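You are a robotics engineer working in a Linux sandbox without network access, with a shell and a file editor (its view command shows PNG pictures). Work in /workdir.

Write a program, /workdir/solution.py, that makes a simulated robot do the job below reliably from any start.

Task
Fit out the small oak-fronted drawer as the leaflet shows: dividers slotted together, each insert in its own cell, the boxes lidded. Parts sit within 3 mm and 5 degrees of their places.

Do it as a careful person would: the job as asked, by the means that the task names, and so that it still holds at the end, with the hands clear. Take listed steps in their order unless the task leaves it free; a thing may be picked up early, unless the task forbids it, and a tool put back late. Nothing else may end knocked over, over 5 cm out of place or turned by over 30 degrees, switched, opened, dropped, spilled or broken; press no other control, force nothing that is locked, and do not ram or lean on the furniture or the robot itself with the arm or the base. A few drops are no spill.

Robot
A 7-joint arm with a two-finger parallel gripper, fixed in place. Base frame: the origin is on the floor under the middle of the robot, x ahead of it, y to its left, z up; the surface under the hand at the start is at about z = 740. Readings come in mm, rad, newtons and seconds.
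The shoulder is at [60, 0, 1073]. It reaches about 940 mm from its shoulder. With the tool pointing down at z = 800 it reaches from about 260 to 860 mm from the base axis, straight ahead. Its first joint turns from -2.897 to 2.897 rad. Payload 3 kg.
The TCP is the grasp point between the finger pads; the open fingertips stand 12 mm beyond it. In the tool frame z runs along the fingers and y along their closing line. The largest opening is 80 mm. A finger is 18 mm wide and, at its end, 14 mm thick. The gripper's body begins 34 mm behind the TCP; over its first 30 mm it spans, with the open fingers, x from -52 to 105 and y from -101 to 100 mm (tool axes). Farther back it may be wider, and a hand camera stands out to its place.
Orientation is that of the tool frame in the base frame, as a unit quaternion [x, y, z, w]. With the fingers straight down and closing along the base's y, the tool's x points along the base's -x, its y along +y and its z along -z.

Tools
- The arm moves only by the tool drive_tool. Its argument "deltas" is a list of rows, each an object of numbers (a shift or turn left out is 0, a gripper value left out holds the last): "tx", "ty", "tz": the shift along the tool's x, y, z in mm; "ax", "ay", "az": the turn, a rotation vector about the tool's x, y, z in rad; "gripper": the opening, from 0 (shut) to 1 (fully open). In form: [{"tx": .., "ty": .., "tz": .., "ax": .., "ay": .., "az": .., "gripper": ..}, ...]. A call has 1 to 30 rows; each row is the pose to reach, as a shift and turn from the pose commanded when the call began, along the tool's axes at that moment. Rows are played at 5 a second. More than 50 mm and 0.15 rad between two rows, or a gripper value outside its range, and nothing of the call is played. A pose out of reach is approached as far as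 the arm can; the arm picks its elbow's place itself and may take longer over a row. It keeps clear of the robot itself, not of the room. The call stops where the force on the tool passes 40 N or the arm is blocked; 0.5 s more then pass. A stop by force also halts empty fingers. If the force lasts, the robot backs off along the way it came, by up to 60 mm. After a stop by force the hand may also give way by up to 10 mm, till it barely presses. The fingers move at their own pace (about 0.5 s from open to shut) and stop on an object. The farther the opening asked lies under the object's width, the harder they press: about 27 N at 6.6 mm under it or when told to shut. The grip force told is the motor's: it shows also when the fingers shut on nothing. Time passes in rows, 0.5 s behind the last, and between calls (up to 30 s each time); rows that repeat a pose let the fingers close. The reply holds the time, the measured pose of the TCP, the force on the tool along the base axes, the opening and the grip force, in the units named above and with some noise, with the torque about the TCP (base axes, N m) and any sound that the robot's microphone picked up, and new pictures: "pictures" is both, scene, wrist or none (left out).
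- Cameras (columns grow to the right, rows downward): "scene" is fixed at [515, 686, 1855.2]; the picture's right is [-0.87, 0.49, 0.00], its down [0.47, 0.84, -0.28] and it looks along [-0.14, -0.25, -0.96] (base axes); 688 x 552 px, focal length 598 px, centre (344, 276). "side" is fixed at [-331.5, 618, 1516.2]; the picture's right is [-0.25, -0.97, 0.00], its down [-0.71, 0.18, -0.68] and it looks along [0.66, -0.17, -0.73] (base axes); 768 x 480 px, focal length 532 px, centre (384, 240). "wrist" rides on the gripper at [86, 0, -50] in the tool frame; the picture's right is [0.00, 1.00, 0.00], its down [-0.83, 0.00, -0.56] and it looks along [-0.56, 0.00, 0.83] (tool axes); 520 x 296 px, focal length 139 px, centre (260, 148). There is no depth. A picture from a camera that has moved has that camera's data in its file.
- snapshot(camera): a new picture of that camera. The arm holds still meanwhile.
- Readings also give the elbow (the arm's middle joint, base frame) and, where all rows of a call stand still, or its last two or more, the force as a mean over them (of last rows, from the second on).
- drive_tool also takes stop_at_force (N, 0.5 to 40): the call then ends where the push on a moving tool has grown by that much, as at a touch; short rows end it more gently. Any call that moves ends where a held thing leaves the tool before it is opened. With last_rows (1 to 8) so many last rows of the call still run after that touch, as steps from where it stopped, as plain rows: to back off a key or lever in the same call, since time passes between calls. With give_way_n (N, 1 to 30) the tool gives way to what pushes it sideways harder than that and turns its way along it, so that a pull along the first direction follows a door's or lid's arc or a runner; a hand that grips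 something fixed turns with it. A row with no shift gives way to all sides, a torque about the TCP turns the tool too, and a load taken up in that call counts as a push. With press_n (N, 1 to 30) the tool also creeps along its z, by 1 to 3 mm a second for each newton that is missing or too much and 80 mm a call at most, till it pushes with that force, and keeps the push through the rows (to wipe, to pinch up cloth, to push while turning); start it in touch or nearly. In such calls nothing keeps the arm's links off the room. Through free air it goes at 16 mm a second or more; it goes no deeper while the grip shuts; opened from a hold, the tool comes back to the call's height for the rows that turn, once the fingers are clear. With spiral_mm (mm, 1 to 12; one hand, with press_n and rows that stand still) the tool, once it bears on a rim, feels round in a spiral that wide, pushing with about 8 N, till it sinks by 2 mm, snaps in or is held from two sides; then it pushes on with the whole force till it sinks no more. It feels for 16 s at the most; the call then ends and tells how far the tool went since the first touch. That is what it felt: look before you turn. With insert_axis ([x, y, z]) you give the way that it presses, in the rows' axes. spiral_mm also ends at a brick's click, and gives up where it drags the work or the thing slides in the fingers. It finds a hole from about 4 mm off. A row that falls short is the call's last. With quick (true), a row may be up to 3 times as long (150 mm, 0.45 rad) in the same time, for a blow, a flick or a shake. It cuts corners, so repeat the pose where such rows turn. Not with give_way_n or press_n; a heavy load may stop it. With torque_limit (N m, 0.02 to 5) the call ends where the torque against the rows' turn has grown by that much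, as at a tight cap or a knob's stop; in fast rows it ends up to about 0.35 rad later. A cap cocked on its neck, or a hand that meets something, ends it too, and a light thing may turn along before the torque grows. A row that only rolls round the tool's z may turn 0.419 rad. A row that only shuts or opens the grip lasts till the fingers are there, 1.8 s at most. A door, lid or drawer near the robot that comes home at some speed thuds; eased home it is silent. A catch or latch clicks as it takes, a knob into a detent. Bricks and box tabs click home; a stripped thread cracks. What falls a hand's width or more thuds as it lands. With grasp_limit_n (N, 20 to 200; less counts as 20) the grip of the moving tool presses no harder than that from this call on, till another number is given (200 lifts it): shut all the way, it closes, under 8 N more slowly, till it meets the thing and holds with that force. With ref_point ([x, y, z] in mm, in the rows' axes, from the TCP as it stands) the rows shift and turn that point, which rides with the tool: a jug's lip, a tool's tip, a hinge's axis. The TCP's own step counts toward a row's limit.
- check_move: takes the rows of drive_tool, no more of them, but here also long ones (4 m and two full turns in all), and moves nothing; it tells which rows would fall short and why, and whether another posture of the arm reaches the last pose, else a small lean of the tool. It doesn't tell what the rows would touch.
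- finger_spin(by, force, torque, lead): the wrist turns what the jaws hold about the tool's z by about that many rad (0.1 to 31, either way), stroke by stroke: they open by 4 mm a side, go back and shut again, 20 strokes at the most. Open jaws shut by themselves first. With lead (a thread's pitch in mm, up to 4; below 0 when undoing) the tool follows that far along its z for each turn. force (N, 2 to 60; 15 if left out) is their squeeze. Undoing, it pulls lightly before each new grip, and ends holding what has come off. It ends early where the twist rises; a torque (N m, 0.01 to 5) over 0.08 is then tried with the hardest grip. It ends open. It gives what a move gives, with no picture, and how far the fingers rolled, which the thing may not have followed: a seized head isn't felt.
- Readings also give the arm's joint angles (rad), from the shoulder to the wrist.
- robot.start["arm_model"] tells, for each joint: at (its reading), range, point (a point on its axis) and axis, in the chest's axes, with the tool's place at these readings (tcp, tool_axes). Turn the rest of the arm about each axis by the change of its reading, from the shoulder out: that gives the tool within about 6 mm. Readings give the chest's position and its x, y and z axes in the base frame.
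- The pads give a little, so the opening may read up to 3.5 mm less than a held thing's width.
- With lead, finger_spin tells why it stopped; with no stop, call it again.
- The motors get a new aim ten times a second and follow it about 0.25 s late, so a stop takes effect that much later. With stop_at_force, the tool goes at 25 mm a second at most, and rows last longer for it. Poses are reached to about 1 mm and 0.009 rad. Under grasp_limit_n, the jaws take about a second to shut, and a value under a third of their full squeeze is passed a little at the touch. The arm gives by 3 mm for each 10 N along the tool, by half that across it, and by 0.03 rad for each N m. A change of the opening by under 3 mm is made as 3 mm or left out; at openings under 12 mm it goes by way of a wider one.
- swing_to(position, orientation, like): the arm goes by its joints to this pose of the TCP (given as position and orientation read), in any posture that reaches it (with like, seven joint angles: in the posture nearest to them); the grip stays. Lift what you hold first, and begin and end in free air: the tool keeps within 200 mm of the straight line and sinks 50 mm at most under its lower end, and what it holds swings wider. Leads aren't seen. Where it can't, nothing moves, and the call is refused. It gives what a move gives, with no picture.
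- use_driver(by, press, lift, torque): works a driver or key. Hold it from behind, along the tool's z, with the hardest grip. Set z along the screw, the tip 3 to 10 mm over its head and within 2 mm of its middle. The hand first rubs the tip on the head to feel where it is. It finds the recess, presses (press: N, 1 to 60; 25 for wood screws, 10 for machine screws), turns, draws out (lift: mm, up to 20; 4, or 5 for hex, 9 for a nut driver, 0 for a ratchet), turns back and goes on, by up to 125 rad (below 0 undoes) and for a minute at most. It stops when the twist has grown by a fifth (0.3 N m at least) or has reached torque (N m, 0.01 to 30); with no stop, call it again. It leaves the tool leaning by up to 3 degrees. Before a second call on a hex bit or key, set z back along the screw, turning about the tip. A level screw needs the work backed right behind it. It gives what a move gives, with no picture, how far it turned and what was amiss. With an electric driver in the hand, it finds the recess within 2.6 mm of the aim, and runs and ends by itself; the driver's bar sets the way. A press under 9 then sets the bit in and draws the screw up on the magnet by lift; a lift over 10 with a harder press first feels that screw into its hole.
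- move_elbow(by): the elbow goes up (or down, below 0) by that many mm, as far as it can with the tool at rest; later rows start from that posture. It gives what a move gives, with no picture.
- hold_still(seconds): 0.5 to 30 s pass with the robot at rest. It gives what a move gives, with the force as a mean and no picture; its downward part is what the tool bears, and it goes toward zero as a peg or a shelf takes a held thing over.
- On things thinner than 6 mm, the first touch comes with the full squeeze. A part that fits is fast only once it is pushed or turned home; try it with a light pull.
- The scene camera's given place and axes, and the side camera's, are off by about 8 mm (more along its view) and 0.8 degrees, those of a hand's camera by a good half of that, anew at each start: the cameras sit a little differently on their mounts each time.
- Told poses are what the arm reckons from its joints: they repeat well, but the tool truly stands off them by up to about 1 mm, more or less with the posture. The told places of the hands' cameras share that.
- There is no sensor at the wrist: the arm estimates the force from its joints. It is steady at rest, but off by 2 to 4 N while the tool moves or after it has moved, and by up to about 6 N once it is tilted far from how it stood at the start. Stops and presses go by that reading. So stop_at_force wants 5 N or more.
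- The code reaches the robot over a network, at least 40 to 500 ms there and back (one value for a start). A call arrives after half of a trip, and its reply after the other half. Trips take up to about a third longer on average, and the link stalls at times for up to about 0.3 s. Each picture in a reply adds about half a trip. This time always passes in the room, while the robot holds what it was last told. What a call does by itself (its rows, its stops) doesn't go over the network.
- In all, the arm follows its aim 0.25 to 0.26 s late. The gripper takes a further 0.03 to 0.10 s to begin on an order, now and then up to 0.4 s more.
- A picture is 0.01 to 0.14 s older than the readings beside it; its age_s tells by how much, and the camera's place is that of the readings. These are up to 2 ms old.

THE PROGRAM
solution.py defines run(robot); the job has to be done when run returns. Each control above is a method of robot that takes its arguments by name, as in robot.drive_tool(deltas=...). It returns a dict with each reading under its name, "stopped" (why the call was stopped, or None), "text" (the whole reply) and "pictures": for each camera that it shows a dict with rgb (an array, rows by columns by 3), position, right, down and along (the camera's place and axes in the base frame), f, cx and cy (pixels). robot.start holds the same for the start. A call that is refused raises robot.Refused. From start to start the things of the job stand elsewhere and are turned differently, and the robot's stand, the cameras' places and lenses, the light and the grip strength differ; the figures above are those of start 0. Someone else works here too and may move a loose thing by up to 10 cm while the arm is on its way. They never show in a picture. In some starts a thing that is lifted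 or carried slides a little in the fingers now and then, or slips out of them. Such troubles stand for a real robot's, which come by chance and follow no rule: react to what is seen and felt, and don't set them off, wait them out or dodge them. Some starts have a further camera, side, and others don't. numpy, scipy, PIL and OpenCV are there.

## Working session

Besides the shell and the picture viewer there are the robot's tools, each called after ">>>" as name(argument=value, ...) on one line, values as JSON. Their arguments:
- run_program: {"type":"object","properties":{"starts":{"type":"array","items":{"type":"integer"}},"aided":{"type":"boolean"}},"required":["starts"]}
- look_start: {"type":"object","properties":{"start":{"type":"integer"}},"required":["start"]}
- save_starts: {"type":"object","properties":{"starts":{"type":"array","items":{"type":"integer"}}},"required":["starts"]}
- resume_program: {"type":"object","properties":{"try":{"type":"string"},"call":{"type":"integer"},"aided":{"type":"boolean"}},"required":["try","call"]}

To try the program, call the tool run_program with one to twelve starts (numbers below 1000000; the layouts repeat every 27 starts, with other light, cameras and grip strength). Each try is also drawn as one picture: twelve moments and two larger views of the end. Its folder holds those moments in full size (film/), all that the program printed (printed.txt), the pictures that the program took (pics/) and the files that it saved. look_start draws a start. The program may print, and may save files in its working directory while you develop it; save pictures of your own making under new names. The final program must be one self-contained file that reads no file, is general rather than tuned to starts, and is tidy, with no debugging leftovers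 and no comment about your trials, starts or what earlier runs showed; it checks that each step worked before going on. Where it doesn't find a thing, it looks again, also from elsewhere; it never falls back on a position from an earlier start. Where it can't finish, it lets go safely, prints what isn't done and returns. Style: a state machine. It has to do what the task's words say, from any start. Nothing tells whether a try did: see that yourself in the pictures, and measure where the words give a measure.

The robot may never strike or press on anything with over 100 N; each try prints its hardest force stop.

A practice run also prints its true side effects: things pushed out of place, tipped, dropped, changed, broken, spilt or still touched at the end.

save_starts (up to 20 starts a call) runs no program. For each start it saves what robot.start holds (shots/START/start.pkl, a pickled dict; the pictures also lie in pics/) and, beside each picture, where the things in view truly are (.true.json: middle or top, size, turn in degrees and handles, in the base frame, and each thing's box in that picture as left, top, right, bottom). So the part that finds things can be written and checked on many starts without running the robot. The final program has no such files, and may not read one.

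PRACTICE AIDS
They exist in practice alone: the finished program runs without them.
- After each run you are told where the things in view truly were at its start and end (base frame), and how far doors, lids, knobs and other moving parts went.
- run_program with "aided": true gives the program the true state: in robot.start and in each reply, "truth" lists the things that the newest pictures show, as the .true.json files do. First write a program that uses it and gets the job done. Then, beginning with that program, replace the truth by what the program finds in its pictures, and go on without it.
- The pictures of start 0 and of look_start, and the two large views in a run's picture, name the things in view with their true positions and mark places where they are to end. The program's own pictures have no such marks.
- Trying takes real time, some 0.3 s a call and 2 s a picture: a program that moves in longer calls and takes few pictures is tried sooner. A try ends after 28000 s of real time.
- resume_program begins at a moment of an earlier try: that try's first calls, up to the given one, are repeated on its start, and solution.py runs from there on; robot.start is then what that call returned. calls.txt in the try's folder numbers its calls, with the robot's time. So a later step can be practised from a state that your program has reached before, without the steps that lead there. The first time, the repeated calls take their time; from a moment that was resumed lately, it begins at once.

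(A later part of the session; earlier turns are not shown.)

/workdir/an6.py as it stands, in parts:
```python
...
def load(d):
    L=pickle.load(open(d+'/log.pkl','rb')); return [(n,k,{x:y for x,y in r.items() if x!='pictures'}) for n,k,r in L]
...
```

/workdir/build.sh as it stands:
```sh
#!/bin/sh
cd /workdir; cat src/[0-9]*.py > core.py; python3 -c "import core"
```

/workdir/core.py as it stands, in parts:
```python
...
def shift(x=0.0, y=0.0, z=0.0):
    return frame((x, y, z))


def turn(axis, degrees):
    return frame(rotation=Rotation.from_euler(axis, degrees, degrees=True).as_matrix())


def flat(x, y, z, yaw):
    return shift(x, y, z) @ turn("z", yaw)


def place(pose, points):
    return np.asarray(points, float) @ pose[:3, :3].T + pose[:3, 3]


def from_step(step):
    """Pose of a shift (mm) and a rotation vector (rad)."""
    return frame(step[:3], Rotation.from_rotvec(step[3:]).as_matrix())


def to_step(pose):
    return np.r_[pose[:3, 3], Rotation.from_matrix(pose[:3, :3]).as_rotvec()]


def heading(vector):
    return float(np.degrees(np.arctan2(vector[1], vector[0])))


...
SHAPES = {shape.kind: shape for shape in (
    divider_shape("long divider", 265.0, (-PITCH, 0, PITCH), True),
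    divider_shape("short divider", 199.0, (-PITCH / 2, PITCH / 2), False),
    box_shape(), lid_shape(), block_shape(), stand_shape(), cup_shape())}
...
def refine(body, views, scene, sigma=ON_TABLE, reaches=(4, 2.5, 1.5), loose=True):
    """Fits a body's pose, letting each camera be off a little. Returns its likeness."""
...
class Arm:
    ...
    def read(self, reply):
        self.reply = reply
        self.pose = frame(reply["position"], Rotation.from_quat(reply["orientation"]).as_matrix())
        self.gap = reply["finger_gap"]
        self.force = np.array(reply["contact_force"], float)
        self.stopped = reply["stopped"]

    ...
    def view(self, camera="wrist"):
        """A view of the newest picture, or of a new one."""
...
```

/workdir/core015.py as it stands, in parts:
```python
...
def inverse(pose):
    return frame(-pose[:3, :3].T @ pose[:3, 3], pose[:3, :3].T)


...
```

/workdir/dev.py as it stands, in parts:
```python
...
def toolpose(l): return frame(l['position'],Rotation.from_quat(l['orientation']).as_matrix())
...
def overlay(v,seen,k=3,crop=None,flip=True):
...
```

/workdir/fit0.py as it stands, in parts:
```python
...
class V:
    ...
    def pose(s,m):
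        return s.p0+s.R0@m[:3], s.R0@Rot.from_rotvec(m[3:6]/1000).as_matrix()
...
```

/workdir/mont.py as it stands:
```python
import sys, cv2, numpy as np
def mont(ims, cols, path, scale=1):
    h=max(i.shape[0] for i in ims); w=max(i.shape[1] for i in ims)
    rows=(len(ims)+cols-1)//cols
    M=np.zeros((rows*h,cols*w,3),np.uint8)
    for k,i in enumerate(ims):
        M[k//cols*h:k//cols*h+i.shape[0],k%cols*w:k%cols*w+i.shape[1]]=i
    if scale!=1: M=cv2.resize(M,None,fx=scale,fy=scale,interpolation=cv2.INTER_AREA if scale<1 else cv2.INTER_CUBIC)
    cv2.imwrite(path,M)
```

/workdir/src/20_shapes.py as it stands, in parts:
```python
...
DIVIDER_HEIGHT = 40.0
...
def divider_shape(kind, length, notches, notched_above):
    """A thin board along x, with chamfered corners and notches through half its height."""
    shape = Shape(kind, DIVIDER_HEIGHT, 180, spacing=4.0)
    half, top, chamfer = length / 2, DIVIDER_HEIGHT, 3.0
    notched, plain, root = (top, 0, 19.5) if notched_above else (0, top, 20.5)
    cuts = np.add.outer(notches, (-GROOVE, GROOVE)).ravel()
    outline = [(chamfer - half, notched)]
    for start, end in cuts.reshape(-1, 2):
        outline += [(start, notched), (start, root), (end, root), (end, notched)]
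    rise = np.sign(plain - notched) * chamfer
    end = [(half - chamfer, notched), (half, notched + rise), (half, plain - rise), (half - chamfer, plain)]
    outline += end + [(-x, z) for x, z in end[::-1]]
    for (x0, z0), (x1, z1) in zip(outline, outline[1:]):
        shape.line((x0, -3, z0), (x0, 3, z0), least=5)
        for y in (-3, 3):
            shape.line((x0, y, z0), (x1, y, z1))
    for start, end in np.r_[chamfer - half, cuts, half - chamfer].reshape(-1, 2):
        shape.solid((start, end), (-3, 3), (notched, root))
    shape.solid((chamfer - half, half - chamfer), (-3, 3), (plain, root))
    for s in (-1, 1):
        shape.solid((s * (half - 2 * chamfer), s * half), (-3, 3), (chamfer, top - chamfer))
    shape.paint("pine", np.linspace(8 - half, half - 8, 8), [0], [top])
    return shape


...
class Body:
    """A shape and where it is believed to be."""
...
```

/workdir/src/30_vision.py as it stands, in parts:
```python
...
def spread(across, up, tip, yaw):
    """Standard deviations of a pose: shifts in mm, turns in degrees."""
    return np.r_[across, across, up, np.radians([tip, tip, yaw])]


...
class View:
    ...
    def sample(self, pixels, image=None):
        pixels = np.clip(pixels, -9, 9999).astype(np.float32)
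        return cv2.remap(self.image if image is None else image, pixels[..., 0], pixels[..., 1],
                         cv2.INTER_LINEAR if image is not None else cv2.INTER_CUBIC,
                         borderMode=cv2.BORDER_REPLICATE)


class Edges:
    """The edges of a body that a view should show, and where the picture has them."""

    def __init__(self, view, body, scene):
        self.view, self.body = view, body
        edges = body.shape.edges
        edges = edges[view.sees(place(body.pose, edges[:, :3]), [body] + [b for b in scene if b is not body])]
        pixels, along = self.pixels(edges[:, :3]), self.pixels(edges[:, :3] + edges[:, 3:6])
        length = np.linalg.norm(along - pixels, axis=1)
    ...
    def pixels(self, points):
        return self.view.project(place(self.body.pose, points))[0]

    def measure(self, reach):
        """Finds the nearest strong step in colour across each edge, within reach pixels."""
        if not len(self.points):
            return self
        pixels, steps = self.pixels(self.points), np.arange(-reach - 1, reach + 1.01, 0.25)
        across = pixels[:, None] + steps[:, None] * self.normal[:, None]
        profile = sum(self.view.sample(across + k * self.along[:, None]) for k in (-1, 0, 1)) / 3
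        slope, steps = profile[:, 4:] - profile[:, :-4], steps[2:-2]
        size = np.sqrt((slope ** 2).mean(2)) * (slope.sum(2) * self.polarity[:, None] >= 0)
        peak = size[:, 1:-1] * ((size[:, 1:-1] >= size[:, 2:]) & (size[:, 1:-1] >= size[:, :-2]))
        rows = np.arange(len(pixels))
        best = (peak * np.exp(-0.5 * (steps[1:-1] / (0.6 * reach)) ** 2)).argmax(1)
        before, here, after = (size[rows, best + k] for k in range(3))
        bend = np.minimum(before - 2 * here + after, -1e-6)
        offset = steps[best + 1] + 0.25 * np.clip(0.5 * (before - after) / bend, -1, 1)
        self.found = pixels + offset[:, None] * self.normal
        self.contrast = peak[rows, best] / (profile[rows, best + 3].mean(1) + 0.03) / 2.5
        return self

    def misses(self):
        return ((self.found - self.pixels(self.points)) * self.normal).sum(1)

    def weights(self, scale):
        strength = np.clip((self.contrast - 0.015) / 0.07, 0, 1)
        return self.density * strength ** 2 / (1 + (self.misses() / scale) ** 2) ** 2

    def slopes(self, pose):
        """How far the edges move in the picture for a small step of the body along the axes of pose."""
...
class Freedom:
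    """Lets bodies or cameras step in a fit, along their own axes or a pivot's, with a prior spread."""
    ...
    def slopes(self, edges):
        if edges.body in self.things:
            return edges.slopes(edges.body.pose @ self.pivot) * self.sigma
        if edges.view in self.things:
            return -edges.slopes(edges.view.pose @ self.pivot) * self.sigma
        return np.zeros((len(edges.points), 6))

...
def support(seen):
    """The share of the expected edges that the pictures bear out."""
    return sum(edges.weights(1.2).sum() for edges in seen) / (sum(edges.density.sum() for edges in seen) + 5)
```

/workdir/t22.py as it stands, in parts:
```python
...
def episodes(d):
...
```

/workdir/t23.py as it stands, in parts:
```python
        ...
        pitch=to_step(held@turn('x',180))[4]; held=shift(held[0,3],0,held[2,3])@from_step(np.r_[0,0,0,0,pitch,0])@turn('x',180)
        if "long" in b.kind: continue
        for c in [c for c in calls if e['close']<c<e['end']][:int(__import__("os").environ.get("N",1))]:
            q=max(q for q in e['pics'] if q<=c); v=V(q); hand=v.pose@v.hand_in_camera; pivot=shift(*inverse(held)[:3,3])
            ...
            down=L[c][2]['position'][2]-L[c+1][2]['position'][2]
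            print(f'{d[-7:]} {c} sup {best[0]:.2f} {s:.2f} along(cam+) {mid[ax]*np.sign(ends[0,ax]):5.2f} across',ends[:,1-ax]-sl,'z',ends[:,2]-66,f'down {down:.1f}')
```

```bash
cd /workdir && python3 - <<'E'
s=open('t23.py').read()
s=s.replace('        if "long" in b.kind: continue\n','')
a=s.index("            print(f'{d[-7:]}")
s=s[:a]+'''            P2=inverse(D.pose)@bias@toolpose(L[c+1][2])@held; e2=place(P2,[(half,0,0),(-half,0,0)]); sg=np.sign(ends[0,ax])
            if abs(ends[0,2]-ends[1,2])<6: print(b.kind[0],f'{d[-2:]} dir {sg:+.0f} along {mid[ax]*sg:5.2f} after {e2.mean(0)[ax]*sg:5.2f} across',ends[:,1-ax]-sl,e2[:,1-ax]-sl,'OK' if down>17 else f'{down-ends[:,2].min()+66:.1f}')
'''
open('t23.py','w').write(s)
E
(python3 t23.py 014_start1 015_start{2,4,5,6,7,9,11,12,14,17} > r1.txt 2>&1 & python3 t23.py 017_start{27,30,35,40,42,43,48,50,53} > r2.txt 2>&1; wait); for f in r1.txt r2.txt; do grep ^s $f | sort -k4,4 -k6,6g; echo; done; cat r1.txt r2.txt | grep ^l | sort -k4,4 -k6,6g | awk '{print $4,$6,$8,$NF}' | tr '\n' ';'
```

```text
s 12 dir +1 along -2.33 after -2.45 across [0.45 0.5 ] [0.6  0.65] 8.9
s 14 dir +1 along -1.65 after -1.52 across [0.83 0.91] [0.71 0.8 ] OK
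s 14 dir +1 along -1.64 after -0.41 across [ 0.11 -0.02] [0.24 1.36] OK
s 14 dir +1 along -1.48 after -1.16 across [0.94 1.1 ] [0.9  1.06] OK
s 17 dir +1 along -1.22 after -1.17 across [-0.42 -0.53] [-0.2  -0.31] OK
s t5 dir +1 along -1.05 after -0.78 across [-0.44 -0.42] [-0.65 -0.64] OK
s t5 dir +1 along -0.75 after -0.52 across [-0.62 -0.07] [-0.24  0.31] OK
s 12 dir +1 along -0.62 after -0.59 across [-0.58  0.43] [-0.08  0.56] OK
s t1 dir +1 along -0.39 after -0.54 across [0.1  0.04] [0.25 0.18] OK
s 12 dir +1 along -0.38 after  0.30 across [0.19 0.42] [0.51 0.74] 5.4
s t6 dir +1 along  0.03 after  0.38 across [ 0.44 -0.49] [ 0.3  -0.61] 11.0
s 17 dir +1 along  0.10 after  0.78 across [-0.6  -0.31] [-0.76 -0.48] 4.0
s t5 dir +1 along  0.29 after  0.47 across [-0.22  0.13] [-0.59 -0.23] 7.5
s t7 dir +1 along  1.08 after  1.22 across [-0.34 -0.63] [-0.23 -0.53] 8.4
s t4 dir +1 along  1.55 after  1.66 across [-0.07 -0.65] [ 0.09 -0.49] 6.6

s 27 dir +1 along -1.39 after -1.05 across [-0.23 -0.43] [-0.88 -1.07] OK
s 42 dir +1 along -1.13 after  0.06 across [-0.18 -0.42] [0.4  0.15] OK
s 27 dir +1 along -0.85 after -0.96 across [-0.14 -0.28] [-0.42 -0.2 ] OK
s 50 dir +1 along  0.32 after  1.36 across [0.23 0.52] [0.07 0.35] 2.1
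s 50 dir +1 along  0.46 after  0.66 across [-0.63  0.67] [-0.88  0.41] 10.9
s 30 dir +1 along  0.60 after  0.61 across [-0.04  0.1 ] [-0.12  0.02] 3.5
s 50 dir +1 along  0.71 after  0.71 across [-0.07  0.16] [-0.88 -0.65] 4.7
s 48 dir +1 along  1.51 after  1.36 across [-0.27 -0.27] [-0.27 -0.27] 5.6
s 40 dir -1 along -2.12 after -2.38 across [ 0.37 -0.11] [ 0.32 -0.16] OK
s 42 dir -1 along -1.81 after -1.04 across [ 0.41 -0.45] [ 0.76 -0.1 ] OK
s 40 dir -1 along -1.76 after -1.84 across [0.25 0.08] [0.74 0.56] 5.6
s 40 dir -1 along -1.68 after -1.05 across [0.25 0.26] [-0.03 -0.03] OK
s 43 dir -1 along -1.15 after -1.62 across [ 0.27 -0.01] [ 0.17 -0.11] 4.6
s 43 dir -1 along -0.20 after -0.26 across [-0.5  -0.16] [-0.14  0.19] 2.9
s 42 dir -1 along  1.00 after  0.58 across [-0.27  0.55] [-0.28  0.53] 3.8
s 48 dir -1 along  2.17 after  1.09 across [-0.23 -0.01] [-0.4  -0.71] 4.6
s 48 dir -1 along  2.33 after  1.76 across [-0.05  0.48] [-0.2   0.34] 3.1
s 53 dir -1 along  4.53 after  4.56 across [0.13 0.18] [-0.16 -0.1 ] 5.6

+1 -1.17 -1.66 OK;+1 -0.75 -0.41 OK;+1 -0.55 -0.14 OK;+1 -0.54 -0.72 OK;+1 -0.54 -0.30 OK;+1 -0.47 -0.28 OK;+1 -0.45 -0.33 OK;+1 -0.41 -0.26 OK;+1 -0.39 -0.67 OK;+1 -0.37 -0.33 OK;+1 -0.37 -0.07 OK;+1 -0.37 0.32 OK;+1 -0.32 -0.42 OK;+1 -0.29 -0.64 OK;+1 -0.26 -0.38 OK;+1 -0.25 -0.32 OK;+1 -0.23 -0.82 OK;+1 -0.20 0.29 OK;+1 -0.17 0.59 OK;+1 -0.16 -0.17 OK;+1 -0.16 -0.33 OK;+1 -0.11 0.03 OK;+1 -0.02 -0.25 OK;+1 0.01 -0.71 OK;+1 0.11 -0.33 OK;+1 0.24 -0.29 OK;+1 0.25 -0.55 OK;+1 0.26 0.13 OK;+1 0.28 0.29 OK;+1 0.50 1.55 6.2;+1 0.57 -0.16 OK;+1 0.84 1.31 OK;+1 0.88 -0.02 OK;
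```

```bash
cd /workdir && cat > t24.py <<'E'
from t22 import *
ims=[]
for d,k in (('015_start5',3),('015_start14',2),('015_start12',3)):
    L,V,eps,D=episodes('runs/'+d); e=[e for e in eps if 'short' in e['b'].kind][k-2]; b=e['b']; true=b.pose
    v=V(e['look']); sc=refine(b,[v],e['rest'],spread(2,.7,0,2),(6,4,2.5,1.5),loose=False)
    held=inverse(v.pose@v.hand_in_camera)@b.pose; held[1,3]=0; print(d,held[:3,3],to_step(inverse(true)@b.pose)[:3],heading(true[:3,0])-heading(v.pose[:3,2]),inverse(v.hand_in_camera)[:3,3])
    for j,q in enumerate((e['look'],e['pics'][0],e['pics'][1])):
        v=V(q)
        if j: b.pose=v.pose@v.hand_in_camera@held; fit([v],[b],[Freedom([b],(.5,.5,.5,.003,.003,.005))],reaches=(3,2,1.5))
        s=[Edges(v,b,[]).measure(1.5)]
        raw=overlay(v,[],k=8,flip=True); ov=overlay(v,s,k=8,flip=True); c=2080
        ims+=[np.vstack([x[60:300,c-100:c+100],x[1650:2200,c-100:c+100]]) for x in ((raw,ov) if j!=1 else (ov,))]
mont(ims,15,'v/a.png',.66)
E
rm -f v/a.png; python3 t24.py
```

```text
015_start5 [-13.51   0.    37.52] [ 1.    0.31 -0.71] -0.4751712234785046 [ 84.15  -4.36 -42.26]
015_start14 [-14.09   0.    37.19] [ 0.56  0.58 -0.72] -0.17127171217763504 [ 86.38   0.34 -48.4 ]
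015_start12 [-13.9    0.    38.22] [ 0.89  1.43 -0.5 ] -1.6968994929283454 [ 85.25   1.27 -46.84]
```

View /workdir/v/a.png

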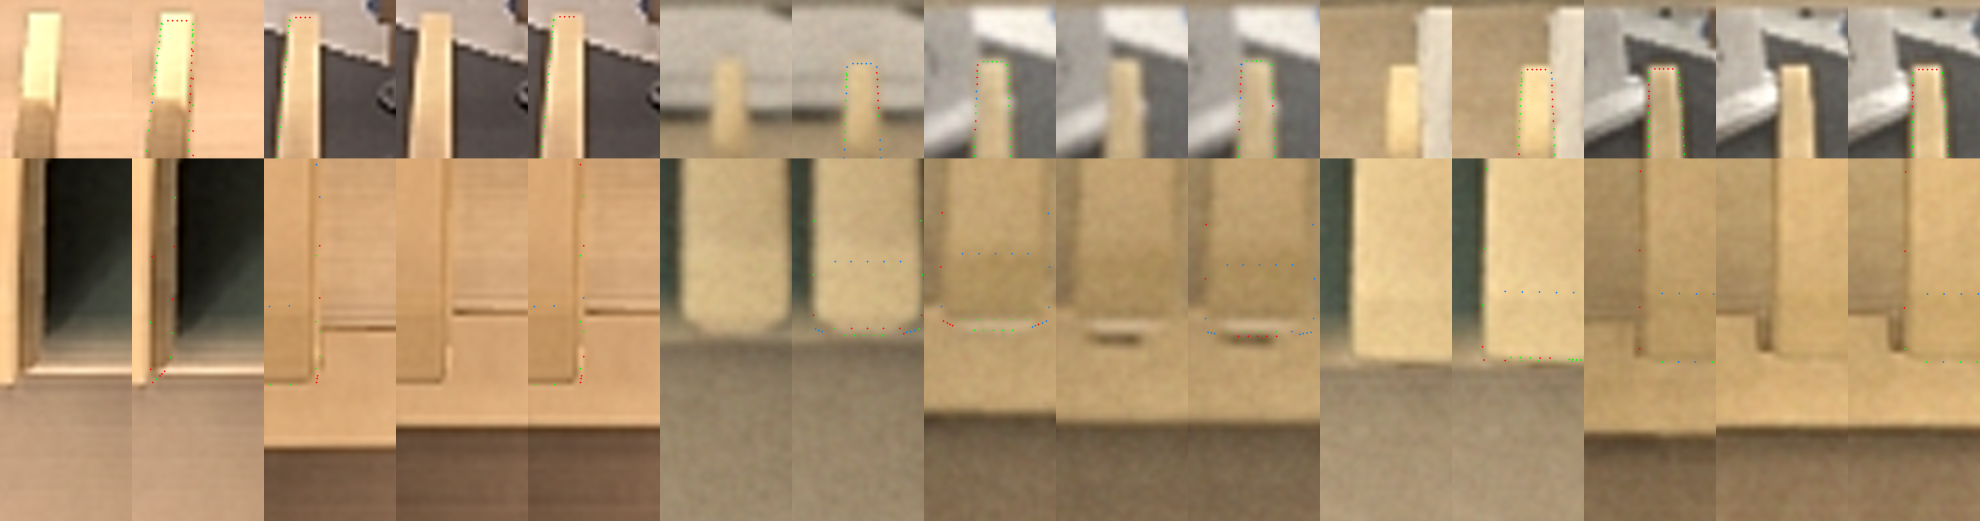

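```bash
cd /workdir && cat > t26.py <<'E'
from t22 import *
import glob
R=[]
for d in sorted(glob.glob('runs/01[457]_*')):
    if d.endswith('37'): continue
    L,V,eps,D=episodes(d)
    for e in eps:
        b=e['b']
        if 'divider' not in b.kind: continue
        v=V(e['look']); hand=v.pose@v.hand_in_camera
        if b.pose[:3,0]@hand[:3,0]<0: b.pose=b.pose@turn('z',180)
        R.append(dict(run=d[5:],kind=b.kind,true=b.pose,look=v,rest=[(o.kind,o.pose) for o in e['rest']],T=e['T'],pics=[V(q) for q in e['pics'][:3]],tools=[toolpose(L[q][2]) if 'position' in L[q][2] else None for q in e['pics'][:3]],D=D.pose))
pickle.dump(R,open('div.pkl','wb'))
E
python3 t26.py; cat > t27.py <<'E'
from dev import *
R=pickle.load(open('div.pkl','rb')); out={}
for r in R:
    b=Body(SHAPES[r['kind']],r['true']); v=r['look']; rest=[Body(SHAPES[k],p) for k,p in r['rest']]
    row=[]
    for sz in (.7,0):
        b.pose=r['true']; s=refine(b,[v],rest,spread(2,sz,0,2),(6,4,2.5,1.5),loose=False); row+=list(to_step(inverse(r['true'])@b.pose)[[0,2]])
    out.setdefault((r['run'][:3]=='017',r['kind']),[]).append(row)
for k,a in sorted(out.items()): print(k,len(a),'x,z free | x fixed z',np.median(a,0),np.std(a,0))
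E
python3 t27.py
```

```text
(False, 'long divider') 21 x,z free | x fixed z [-0.3  -0.87  0.53  0.  ] [0.53 0.24 0.66 0.  ]
(False, 'short divider') 23 x,z free | x fixed z [-0.46 -0.93 -0.55  0.  ] [0.67 0.28 0.69 0.  ]
(True, 'long divider') 18 x,z free | x fixed z [ 0.01 -0.94  0.84  0.  ] [0.81 0.29 0.73 0.  ]
(True, 'short divider') 27 x,z free | x fixed z [-1.05 -0.71 -0.59  0.  ] [0.64 0.24 0.59 0.  ]
```

```bash
cd /workdir && cat > t28.py <<'E'
from t22 import *
for d in sys.argv[1:]:
    L,V,eps,D=episodes('runs/'+d); placed=[]
    for e in eps:
        b=e['b']
        if 'divider' not in b.kind or not e['pics']: continue
        v=V(e['look']); sc=refine(b,[v],e['rest'],spread(2,.7,0,2),(6,4,2.5,1.5),loose=False)
        held=inverse(v.pose@v.hand_in_camera)@b.pose
        if place(held,(1,0,0))[0]<held[0,3]: held=held@turn('z',180)
        pitch=to_step(held@turn('x',180))[4]; held=shift(held[0,3],0,held[2,3])@from_step(np.r_[0,0,0,0,pitch,0])@turn('x',180)
        for q in e['pics']:
            v=V(q); hand=v.pose@v.hand_in_camera; b.pose=hand@held
            if q==e['pics'][-1] or q in e['pics'][::3]: refine(D,[v],[b],spread(3,0,0,1),(6,4,2.5,1.5),loose=False)
        q=e['pics'][-1]; v=V(q); hand=v.pose@v.hand_in_camera; pivot=shift(*inverse(held)[:3,3]); best=(0,)
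        if (hand@held)[2,3]>800: continue
        for p0 in (0,) if len(e['pics'])<5 else np.arange(-.1,.11,.02):
            b.pose=hand@held@pivot@from_step(np.r_[0,0,0,0,p0,0])@inverse(pivot); f=Freedom([b],(1,.5,1,.003,.02,.005) if len(e['pics'])>4 else (.5,.5,.5,.003,.003,.005),pivot); s=support(fit([v],[b],[f],[D],reaches=(3,2,1.5,1.5)))
            if s>best[0]: best=(s,b.pose)
        held=inverse(hand)@best[1]; b.pose=best[1]
        longs=[Body(SHAPES['long divider'],D.pose@flat(0,y,8,0)) for y in (-33,33)] if 'short' in b.kind else []
        f=Freedom([v],spread(1.2,1.2,.25,.25)); s=support(fit([v],[D],[f],[b]+longs))
        P=inverse(D.pose)@v.pose@v.hand_in_camera@held; half=b.shape.boxes[:,1].max()
        ends=place(P,[(half,0,0),(-half,0,0)]); ax=0 if 'long' in b.kind else 1; sg=np.sign(ends[0,ax]); mid=ends.mean(0)
        sl=min((-33,33) if ax==0 else (-66,0,66),key=lambda t:abs(t-mid[1-ax]))
        print(b.kind[0],d[-2:],f'n{len(e["pics"])} dir {sg:+.0f} sup {best[0]:.2f} along {mid[ax]*sg:5.2f} across',ends[:,1-ax]-sl,'z',ends[:,2]-66)
E
(python3 t28.py 017_start{27,30,35,40} > r1.txt 2>&1 & python3 t28.py 017_start{42,43,48,50,53} > r2.txt 2>&1; wait); cat r1.txt r2.txt | sort
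```

```text
l 27 n3 dir +1 sup 0.77 along -0.23 across [0.18 0.27] z [-16.37 -18.24]
l 27 n3 dir +1 sup 0.78 along  0.11 across [0.51 0.31] z [-16.31 -17.67]
l 30 n3 dir +1 sup 0.73 along  0.12 across [0.27 0.38] z [-17.57 -17.43]
l 30 n3 dir +1 sup 0.81 along  0.29 across [0.32 0.14] z [-16.78 -15.9 ]
l 35 n3 dir +1 sup 0.70 along -0.45 across [-0.18 -0.18] z [-17.38 -16.77]
l 35 n3 dir +1 sup 0.74 along -0.40 across [0.18 0.06] z [-17.28 -17.59]
l 40 n3 dir +1 sup 0.75 along  0.40 across [0.16 0.22] z [-16.22 -17.41]
l 40 n3 dir +1 sup 0.78 along  0.43 across [-0.32  0.18] z [-16.31 -16.94]
l 42 n28 dir +1 sup 0.78 along -0.00 across [ 0.42 -0.07] z [-18.87 -15.43]
l 42 n3 dir +1 sup 0.72 along  0.01 across [-0.98  0.04] z [-16.29 -16.35]
l 43 n18 dir +1 sup 0.47 along -2.22 across [-0.36 -0.34] z [-21.21  -2.61]
l 48 n3 dir +1 sup 0.69 along  0.09 across [-0.18 -0.46] z [-16.26 -15.91]
l 48 n3 dir +1 sup 0.73 along -0.53 across [-0.38 -0.13] z [-17.81 -16.16]
l 50 n3 dir +1 sup 0.77 along  0.32 across [-0.17  0.51] z [-16.93 -17.64]
l 50 n3 dir +1 sup 0.80 along  0.41 across [-0.69 -0.45] z [-18.53 -17.49]
l 53 n3 dir +1 sup 0.77 along -0.46 across [-0.18  0.08] z [-16.99 -16.44]
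s 27 n24 dir +1 sup 0.73 along  0.14 across [ 0.3  -0.04] z [-16.14 -19.92]
s 27 n4 dir +1 sup 0.77 along -1.42 across [-0.38 -0.07] z [-16.2 -15.5]
s 27 n4 dir +1 sup 0.78 along -1.24 across [-0.44 -0.55] z [-16.65 -15.75]
s 30 n24 dir +1 sup 0.56 along -1.70 across [0.21 0.14] z [-20.4   -9.94]
s 30 n44 dir +1 sup 0.65 along -0.33 across [0.31 0.32] z [-20.04 -16.91]
s 30 n45 dir -1 sup 0.59 along -1.53 across [-0.11 -1.06] z [-20.26 -14.23]
s 40 n18 dir -1 sup 0.71 along -2.70 across [0.23 0.01] z [-18.18 -20.24]
s 40 n3 dir -1 sup 0.59 along -1.46 across [ 0.26 -0.65] z [-16.43 -17.23]
s 42 n14 dir +1 sup 0.67 along  2.80 across [ 0.68 -0.2 ] z [-17.88 -24.8 ]
s 42 n3 dir -1 sup 0.57 along -1.39 across [ 0.35 -0.45] z [-15.98 -16.92]
s 48 n43 dir -1 sup 0.71 along -1.46 across [-0.18 -0.02] z [-17.36 -12.  ]
s 48 n9 dir +1 sup 0.76 along -0.58 across [ 0.09 -0.24] z [-16.62 -20.21]
s 50 n50 dir +1 sup 0.81 along  0.38 across [-0.39 -0.77] z [-16.75 -25.47]
s 53 n44 dir -1 sup 0.57 along -1.89 across [ 0.13 -0.3 ] z [-20.65  -9.42]
s 53 n44 dir -1 sup 0.71 along -0.56 across [0.82 0.52] z [-12.96 -28.42]
```

```bash
cd /workdir && python3 - <<'E'
p='src/20_shapes.py'; s=open(p).read()
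s=s.replace('''    end = [(half - chamfer, notched), (half, notched + rise), (half, plain - rise), (half - chamfer, plain)]
''','''    end = [(tip - chamfer, notched), (tip, notched + rise), (tip, plain - rise), (tip - chamfer, plain)]
''').replace("outline = [(chamfer - half, notched)]","outline = [(chamfer - tip, notched)]")
s=s.replace('''    half, top, chamfer = length / 2, DIVIDER_HEIGHT, 3.0
''','''    half, top, chamfer = length / 2, DIVIDER_HEIGHT, 3.0
    tip = half - 1  # where its eased ends are seen
''')
open(p,'w').write(s)
p='src/30_vision.py'; s=open(p).read()
a=s.index('    def measure(self, reach):'); b=s.index('    def misses(self)')
s=s[:a]+'''    def profiles(self, reach):
        """Offsets across the edges, and at each the size of the step in colour, its peaks, and their contrast."""
        offsets = np.arange(-reach - 1, reach + 1.01, 0.25)
        across = self.pixels(self.points)[:, None] + offsets[:, None] * self.normal[:, None]
        colour = sum(self.view.sample(across + k * self.along[:, None]) for k in (-1, 0, 1)) / 3
        slope = colour[:, 4:] - colour[:, :-4]
        size = np.sqrt((slope ** 2).mean(2)) * (slope.sum(2) * self.polarity[:, None] >= 0)
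        peak = size[:, 1:-1] * ((size[:, 1:-1] >= size[:, 2:]) & (size[:, 1:-1] >= size[:, :-2]))
        return offsets[3:-3], size, peak, peak / (colour[:, 3:-3].mean(2) + 0.03) / 2.5

    def measure(self, reach):
        """Finds the nearest strong step in colour across each edge, within reach pixels."""
        if not len(self.points):
            return self
        offsets, size, peak, contrast = self.profiles(reach)
        rows, best = np.arange(len(peak)), (peak * np.exp(-0.5 * (offsets / (0.6 * reach)) ** 2)).argmax(1)
        before, here, after = (size[rows, best + k] for k in range(3))
        bend = np.minimum(before - 2 * here + after, -1e-6)
        offset = offsets[best] + 0.25 * np.clip(0.5 * (before - after) / bend, -1, 1)
        self.found, self.contrast = self.pixels(self.points) + offset[:, None] * self.normal, contrast[rows, best]
        return self

    def votes(self, pose, steps, reach=24):
        """For each step of the body along the axes of pose, how many of its edges would then lie on one."""
        offsets, _, _, contrast = self.profiles(reach)
        nearness = 1 / (1 + (np.subtract.outer(offsets, offsets) / 0.9) ** 2) ** 2
        worth = (strength(contrast)[:, :, None] * nearness).max(1)
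        index = np.clip((self.slopes(pose) @ steps.T - offsets[0]) * 4 + 0.5, 0, len(offsets) - 1).astype(int)
        return self.density @ np.take_along_axis(worth, index, 1)

'''+s[b:]
s=s.replace('''        strength = np.clip((self.contrast - 0.015) / 0.07, 0, 1)
        return self.density * strength ** 2 / (1 + (self.misses() / scale) ** 2) ** 2''','''        return self.density * strength(self.contrast) / (1 + (self.misses() / scale) ** 2) ** 2''')
s=s.replace('''class Edges:''','''def strength(contrast):
    """How far a step in colour counts as an edge, from 0 to 1."""
    return np.clip((contrast - 0.015) / 0.07, 0, 1) ** 2


class Edges:''')
open(p,'w').write(s)
E
./build.sh
cat > t29.py <<'E'
from t22 import *
import glob
R=[]
for d in sorted(glob.glob('runs/01[457]_*')):
    if d.endswith('37'): continue
    L,V,eps,D=episodes(d)
    for e in eps:
        b=e['b']; v=V(e['look']); hand=v.pose@v.hand_in_camera
        if not e['pics']: continue
        if 'divider' in b.kind and b.pose[:3,0]@hand[:3,0]<0: b.pose=b.pose@turn('z',180)
        R.append(dict(run=d[5:],kind=b.kind,true=b.pose,look=v,rest=[(o.kind,o.pose) for o in e['rest']],T=e['T'],pics=[V(q) for q in e['pics'][:2]],calls=e['pics'][:2],D=D.pose))
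for r in R:
    for v in [r['look']]+r['pics']: v.image=v.image.astype(np.float16); v.logs=v.logs.astype(np.float16)
pickle.dump(R,open('div.pkl','wb'))
E
python3 t29.py; cat > t30.py <<'E'
from dev import *
def load():
    R=pickle.load(open('div.pkl','rb'))
    for r in R:
        for v in [r['look']]+r['pics']: v.image=v.image.astype(np.float32); v.logs=v.logs.astype(np.float32)
        b=Body(SHAPES[r['kind']],r['true']); v=r['look']; rest=[Body(SHAPES[k],p) for k,p in r['rest']]
        r['score']=refine(b,[v],rest,spread(2,.7,0,2),(6,4,2.5,1.5),loose=False); r['b']=b; r['pose']=b.pose
        held=inverse(v.pose@v.hand_in_camera)@b.pose
        if r['kind']!='box' or abs(held[1,3])<10:
            if 'divider' in b.kind or b.kind=='box':
                y=held[:3,:3].T@[0,1,0]; k=np.abs(y).argmax(); ax=np.cross(held[:3,k]*np.sign(y[k]),[0,1,0]); held=from_step(np.r_[0,0,0,ax])@held
            tcp=inverse(held); mid=place(held,(0,0,tcp[2,3])); held=shift(y=-mid[1])@held
        r['held']=held
    return R
if __name__=='__main__':
  steps=np.array([(x,0,z,0,p,0) for x in np.arange(-5,5.1,.25) for z in np.arange(-8,3.1,.5) for p in np.arange(-.1,.101,.005)])
  for r in load():
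    b=r['b']; held=r['held']; tcp=inverse(held); pivot=flat(*tcp[:3,3],heading(tcp[:3,1])-90); out=[]
    for v in r['pics']:
        b.pose=v.pose@v.hand_in_camera@held; e=Edges(v,b,[]); sc=e.votes(b.pose@pivot,steps); near=(np.abs(steps[:,[0,2,4]])<[.6,1.1,.011]).all(1)
        out.append((sc.max()-sc[near].max(),sc.max()/e.density.sum(),steps[sc.argmax()][[0,2,4]]*[1,1,1e3]))
    if max(o[0] for o in out)>2.5: print(r['run'],r['kind'][:5],r['calls'],*[f'| +{a:.1f} {s:.2f} {p}' for a,s,p in out])
E
python3 t30.py
```

```text
Traceback (most recent call last):
  File "/workdir/t30.py", line 17, in <module>
    for r in load():
             ~~~~^^
  File "/workdir/t30.py", line 7, in load
    r['score']=refine(b,[v],rest,spread(2,.7,0,2),(6,4,2.5,1.5),loose=False); r['b']=b; r['pose']=b.pose
               ~~~~~~^^^^^^^^^^^^^^^^^^^^^^^^^^^^^^^^^^^^^^^^^^^^^^^^^^^^^^^
  File "/workdir/core.py", line 562, in refine
    score = support(seen) * colour_match(body, views, scene)
                            ~~~~~~~~~~~~^^^^^^^^^^^^^^^^^^^^
  File "/workdir/core.py", line 501, in colour_match
    found = tones(view, seen) - table_colour(view, scene)
                                ~~~~~~~~~~~~^^^^^^^^^^^^^
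  File "/workdir/core.py", line 483, in table_colour
    points = place(scene[0].pose, grid)
                   ~~~~~^^^
IndexError: list index out of range
```

```bash
cd /workdir && sed -i "s/rest=\[Body(SHAPES\[k\],p) for k,p in r\['rest'\]\]/rest=[Body(DRAWER,r['D'])]+[Body(SHAPES[k],p) for k,p in r['rest']]/" t30.py && time python3 t30.py
```

```text
014_start1 short [74, 75] | +3.1 0.66 [ -3.25   0.   -20.  ] | +2.3 0.64 [  0.75  -0.5  -15.  ]
014_start1 box [179, 180] | +29.2 0.62 [ 0.25 -2.5   5.  ] | +40.9 0.64 [ 0.25 -2.5   0.  ]
014_start1 lid [211, 212] | +3.6 0.67 [ 1.75 -1.   10.  ] | +4.5 0.68 [ 0.75  0.   40.  ]
014_start1 cup [297, 298] | +1.5 0.78 [-1.25  1.    0.  ] | +3.8 0.79 [-1.25  1.    0.  ]
015_start11 long  [18, 19] | +4.7 0.49 [-2.5  3.  10. ] | +5.8 0.52 [-2.25  3.   10.  ]
015_start11 short [71, 72] | +3.9 0.48 [ -3.75   3.   -30.  ] | +4.8 0.52 [-4.   2.5 -5. ]
015_start12 long  [24, 25] | +10.1 0.33 [ -5.   2. 100.] | +13.8 0.39 [ -5.   2. 100.]
015_start12 long  [39, 40] | +11.3 0.35 [ -4.75   2.   100.  ] | +11.8 0.35 [ -4.5   1.5 100. ]
015_start12 short [53, 54] | +11.1 0.45 [ -3.25   3.   100.  ] | +10.5 0.43 [ -2.75   3.   100.  ]
015_start12 short [74, 75] | +12.0 0.45 [ -3.   3. 100.] | +13.3 0.48 [ -2.75   3.   100.  ]
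015_start12 short [143, 144] | +12.9 0.47 [ -4.25   3.   100.  ] | +14.1 0.47 [ -4.25   3.   100.  ]
015_start14 short [62, 63] | +3.0 0.59 [ -3.5   0.  -15. ] | +1.4 0.54 [ -4.   0. -15.]
015_start14 short [77, 78] | +3.5 0.62 [-3.25 -1.   10.  ] | +2.0 0.63 [-3.5 -1.5  5. ]
015_start14 short [98, 99] | +4.3 0.67 [ -3.25   0.   -15.  ] | +3.6 0.65 [-3.75 -1.   10.  ]
015_start14 box [116, 117] | +0.0 0.42 [-0.25  0.5   0.  ] | +5.2 0.46 [ -0.75   1.   -25.  ]
015_start14 lid [165] | +6.0 0.25 [  2.25  -3.5  -70.  ]
015_start14 lid [186] | +4.3 0.26 [   0.     0.5 -100. ]
015_start14 lid [207, 208] | +0.7 0.36 [  0.   -0.5 -20. ] | +2.6 0.38 [-1.75  2.5   5.  ]
015_start17 long  [42, 43] | +2.4 0.67 [-1.25  1.5  10.  ] | +3.7 0.66 [-1.5 -1.  60. ]
015_start17 short [58, 59] | +3.9 0.61 [-3.25 -3.   55.  ] | +4.6 0.61 [-3.25 -2.5  50.  ]
015_start17 short [79, 80] | +4.1 0.58 [-4.25 -2.5  65.  ] | +3.9 0.62 [-3.75 -2.   45.  ]
015_start2 long  [20, 21] | +8.4 0.64 [  1.5   1.5 -60. ] | +11.1 0.65 [  1.5   0.5 -45. ]
015_start4 long  [18, 19] | +2.9 0.67 [  1.5  -1.  -20. ] | +2.0 0.67 [ 1.5 -2.   0. ]
015_start4 long  [32, 33] | +8.7 0.62 [ 2. -4. 15.] | +10.0 0.63 [ 1.75 -4.5  20.  ]
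015_start5 long  [18, 19] | +15.7 0.50 [  3.  -2. -45.] | +17.5 0.53 [  3.  -2. -45.]
015_start5 long  [31, 32] | +17.0 0.62 [  2.5  -1.  -45. ] | +15.1 0.60 [  2.75  -1.   -50.  ]
015_start5 short [55, 56] | +9.0 0.47 [ -1.75  -0.5  -60.  ] | +9.4 0.47 [ -1.75  -0.5  -60.  ]
015_start5 short [88, 89] | +12.0 0.55 [ -2.75  -1.5  -50.  ] | +9.9 0.50 [ -1.75  -1.5  -55.  ]
015_start5 short [109, 110] | +9.9 0.53 [ -2.5  -1.  -40. ] | +7.6 0.47 [  0.  -1. -50.]
015_start5 box [167, 168] | +45.4 0.52 [ 0.5 -3.   0. ] | +50.7 0.63 [  0.   -2.5 -15. ]
015_start6 short [52, 53] | +3.1 0.60 [-3. -3. 10.] | +3.2 0.58 [ -3.5  -2.  -10. ]
015_start7 long  [23, 24] | +15.3 0.24 [  5.   -2.5 -95. ] | +17.7 0.27 [   5.   -2. -100.]
015_start7 long  [45, 46] | +16.5 0.26 [   5.   -3. -100.] | +17.6 0.29 [   5.   -3. -100.]
015_start7 short [65, 66] | +14.1 0.27 [ -2.  -4. -90.] | +14.0 0.28 [  -2.25   -4.   -100.  ]
015_start9 short [60, 61] | +1.8 0.57 [-3.  1.  0.] | +2.6 0.60 [-3.75 -0.5  25.  ]
017_start27 box [168, 169] | +56.9 0.53 [-0.25 -6.5  -5.  ] | +55.7 0.49 [-0.25 -6.5  -5.  ]
017_start27 box [184, 185] | +5.6 0.22 [  2.5  -8.  -50. ] | +12.5 0.24 [ 0.  -2.5 15. ]
017_start27 lid [401, 402] | +2.7 0.79 [-0.5  1.  35. ] | +3.9 0.76 [-0.75  1.5  10.  ]
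017_start27 stand [432, 433] | +19.3 0.44 [ -1.25  -7.   -70.  ] | +11.3 0.48 [ -0.75  -7.5  -70.  ]
017_start30 box [450, 451] | +9.8 0.11 [   2.25   -8.   -100.  ] | +12.6 0.16 [ 1. -6. 20.]
017_start30 box [466, 467] | +2.1 0.11 [ 4.5 -2.5 55. ] | +3.2 0.09 [ -2.75  -8.   100.  ]
017_start30 lid [483, 484] | +0.9 0.49 [ 1.75 -1.   60.  ] | +4.1 0.45 [-3.5  1.5 45. ]
017_start30 lid [543, 544] | +2.7 0.56 [-1.5  0.5  0. ] | +6.7 0.57 [-1.25  0.5  -5.  ]
017_start35 long  [18, 19] | +5.0 0.64 [ 1.75 -4.   25.  ] | +4.9 0.64 [ 1.75 -4.   25.  ]
017_start35 long  [37, 38] | +3.5 0.62 [ 2. -4. 25.] | +5.0 0.64 [ 1.75 -3.5  20.  ]
017_start35 short [52, 53] | +5.9 0.47 [   0.25   -2.   -100.  ] | +6.4 0.56 [ 2.5 -4.5 25. ]
017_start35 short [531, 532] | +4.3 0.48 [ 2.5 -3.5  5. ] | +5.2 0.56 [ -0.25  -2.   -85.  ]
017_start35 short [679, 680] | +5.5 0.48 [  2.75  -3.   -15.  ] | +5.2 0.54 [  -1.    -0.5 -100. ]
017_start40 long  [18, 19] | +6.0 0.55 [-2.25  3.   25.  ] | +7.4 0.57 [-2.25  3.   25.  ]
017_start40 long  [32, 33] | +7.1 0.57 [  3.75  -4.   -40.  ] | +5.1 0.59 [  4.   -4.5 -40. ]
017_start40 lid [322, 323] | +1.8 0.54 [-1.   0.5  0. ] | +5.7 0.50 [-0.75  0.5  50.  ]
017_start40 lid [339, 340] | +7.2 0.54 [-2.   1.5  5. ] | +6.8 0.60 [ -3.   0. -80.]
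017_start42 long  [18, 19] | +0.3 0.63 [ 0.75 -1.5   5.  ] | +2.9 0.62 [ 0.75 -2.5  20.  ]
017_start42 short [150, 151] | +10.0 0.54 [ 2.5 -3.5 85. ] | +14.7 0.59 [ 1.75 -3.   90.  ]
017_start42 short [319, 320] | +3.0 0.45 [  1.75  -1.5  -15.  ] | +4.2 0.57 [  1.75  -1.5  -15.  ]
017_start42 short [335, 336] | +2.8 0.59 [ 0.5 -1.  20. ] | +2.7 0.57 [ 0.5 -1.  20. ]
017_start42 box [389, 390] | +0.0 0.45 [0. 0. 0.] | +7.0 0.45 [ -0.75   1.   -20.  ]
017_start42 lid [436, 437] | +0.0 0.40 [-0.5  0.  -5. ] | +3.8 0.41 [ 0.25  0.   35.  ]
017_start42 lid [472, 473] | +29.2 0.40 [  0.75  -7.5  -30.  ] | +34.4 0.40 [  0.25  -7.   -15.  ]
017_start42 lid [488, 489] | +2.1 0.34 [1.  0.5 0. ] | +3.6 0.33 [  1.5   0.5 -10. ]
017_start43 long  [47, 48] | +11.3 0.52 [ 2.25 -3.   -5.  ] | +11.8 0.41 [  3.25  -3.5  -25.  ]
017_start43 short [108, 109] | +4.4 0.59 [  3.   -2.5 -10. ] | +6.9 0.66 [ 1.25 -3.   40.  ]
017_start43 short [739, 740] | +5.5 0.56 [ 3. -3. -5.] | +5.7 0.64 [ 2.  -3.5 15. ]
017_start43 short [878, 879] | +4.4 0.57 [  3.25  -3.   -10.  ] | +4.1 0.58 [ 2. -3.  5.]
017_start43 box [1436, 1437] | +8.7 0.51 [ -1.25   1.5  -10.  ] | +0.9 0.48 [ 0.75 -0.5   0.  ]
017_start43 lid [1568, 1569] | +1.4 0.41 [ -4.5   1.5 -45. ] | +3.5 0.42 [-2.25  3.   35.  ]
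017_start48 lid [437, 438] | +3.7 0.60 [ 1.25 -1.5  95.  ] | +8.5 0.47 [ 1.5  0.  90. ]
017_start48 lid [451, 452] | +4.5 0.75 [ 0.5  0.5 50. ] | +4.1 0.69 [  1.   -0.5 100. ]
017_start50 short [57, 58] | +7.3 0.67 [ 1. -1. 60.] | +7.1 0.71 [ 0.5 -0.5 60. ]
017_start50 lid [610, 611] | +3.1 0.60 [ -2.   3. -15.] | +2.5 0.58 [-0.75  0.   -5.  ]
017_start50 lid [679, 680] | +7.3 0.66 [ -1.75   2.5  -10.  ] | +0.3 0.59 [-2.25  3.   15.  ]
017_start50 lid [692, 693] | +5.3 0.49 [ -2.75   0.5  -30.  ] | +2.8 0.46 [  1.25   0.   -10.  ]
017_start50 stand [712, 713] | +2.7 0.81 [ 1.  -0.5 10. ] | +0.0 0.77 [ 0.5  0.5 10. ]
017_start53 lid [633, 634] | +5.0 0.77 [ 0.25  0.5  55.  ] | +4.3 0.74 [ 0.25  0.5  50.  ]
017_start53 cup [697, 698] | +5.8 0.13 [ -5.   -4.5 -85. ] | +6.9 0.12 [-3.75 -7.5  30.  ]
real	0m19.955s
user	0m31.150s
sys	0m2.712s
```

```bash
cd /workdir && cat > t31.py <<'E'
from t30 import *
steps=np.array([(x,0,z,0,p,0) for x in np.arange(-5,5.1,.25) for z in np.arange(-9,2.1,.5) for p in np.arange(-.1,.101,.005)])
for n,r in enumerate(load()):
    b=r['b']; held=r['held']; tcp=inverse(held); pivot=flat(*tcp[:3,3],heading(tcp[:3,1])-90); out=[]
    if 'divider' not in b.kind: continue
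    for v in r['pics']:
        b.pose=v.pose@v.hand_in_camera@held; f=Freedom([b],(.3,.7,.3,.005,.002,.006),pivot); fit([v],[b],[f],reaches=(4,2.5,1.5,1.5))
        e=Edges(v,b,[]); sc=e.votes(b.pose@pivot,steps); near=(np.abs(steps[:,[0,2,4]])<[.6,.6,.006]).all(1)
        out.append((sc.max()-sc[near].max(),sc.max()/e.density.sum(),steps[sc.argmax()][[0,2,4]]*[1,1,1e3]))
    if max(o[0] for o in out)>2: print(n,r['run'][:2],r['run'][-2:],r['kind'][:1],r['calls'][0],*[f'| +{a:.1f} {s:.2f} {p}' for a,s,p in out])
E
python3 t31.py
```

```text
13 01 11 s 71 | +3.8 0.68 [ -3.   -0.5 -25. ] | +3.9 0.77 [-3.25 -1.   -5.  ]
16 01 12 s 53 | +5.0 0.61 [-2.75 -1.   10.  ] | +4.6 0.63 [-3.25 -0.5  10.  ]
17 01 12 s 74 | +2.6 0.64 [-3.  -1.5 15. ] | +3.3 0.66 [ -2.75   0.   -10.  ]
18 01 12 s 143 | +4.4 0.74 [-4.5 -0.5 10. ] | +3.3 0.71 [-4.5 -1.  20. ]
22 01 14 s 77 | +3.7 0.66 [ -3.5   0.  -15. ] | +3.2 0.68 [ -4.   0. -15.]
23 01 14 s 98 | +2.0 0.67 [ -3.75   0.   -15.  ] | +2.7 0.68 [ -3.75   0.   -15.  ]
32 01 17 s 58 | +0.6 0.62 [ -3.5   0.  -15. ] | +2.7 0.63 [-3.25 -1.   25.  ]
36 01 t4 l 32 | +8.9 0.71 [ 1. -3. 25.] | +12.8 0.73 [ 1. -3. 30.]
53 01 t7 l 45 | +2.8 0.68 [ 0.25 -1.5  15.  ] | +2.6 0.71 [ 0.25 -1.5  15.  ]
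54 01 t7 s 65 | +3.4 0.52 [ -4.5   0.  -10. ] | +3.2 0.54 [ -1.75   0.   -10.  ]
57 01 t9 s 60 | +2.4 0.62 [ -2.5  -1.  -10. ] | +2.9 0.63 [ -3.25   0.   -10.  ]
72 01 30 s 56 | +2.6 0.54 [  1.   -0.5 -20. ] | +1.1 0.72 [ 1. -2. 10.]
83 01 35 s 52 | +3.5 0.61 [  1.75   1.5  -80.  ] | +0.0 0.64 [ 0.5 -0.5 -5. ]
84 01 35 s 531 | +0.6 0.56 [ 1.5 -2.   0. ] | +2.2 0.68 [ -2.75   0.5  -75.  ]
85 01 35 s 679 | +0.4 0.59 [  2.5  -1.5 -40. ] | +2.5 0.64 [ -2.25  -0.5  -70.  ]
88 01 40 s 52 | +2.2 0.56 [  1.5  -1.  -30. ] | +1.6 0.65 [  0.75   0.   -25.  ]
89 01 40 s 71 | +3.0 0.54 [  1.75  -1.5  -25.  ] | +1.1 0.72 [  1.   -0.5 -20. ]
99 01 42 s 150 | +7.4 0.59 [ 1.25 -1.   60.  ] | +6.7 0.56 [ 2.25 -0.5  25.  ]
109 01 43 l 47 | +2.6 0.65 [ 1.25 -1.   -5.  ] | +0.4 0.44 [  1.25  -1.   -10.  ]
132 01 50 s 57 | +4.2 0.71 [ 1.   0.5 30. ] | +3.9 0.73 [ 1.   0.5 25. ]
```

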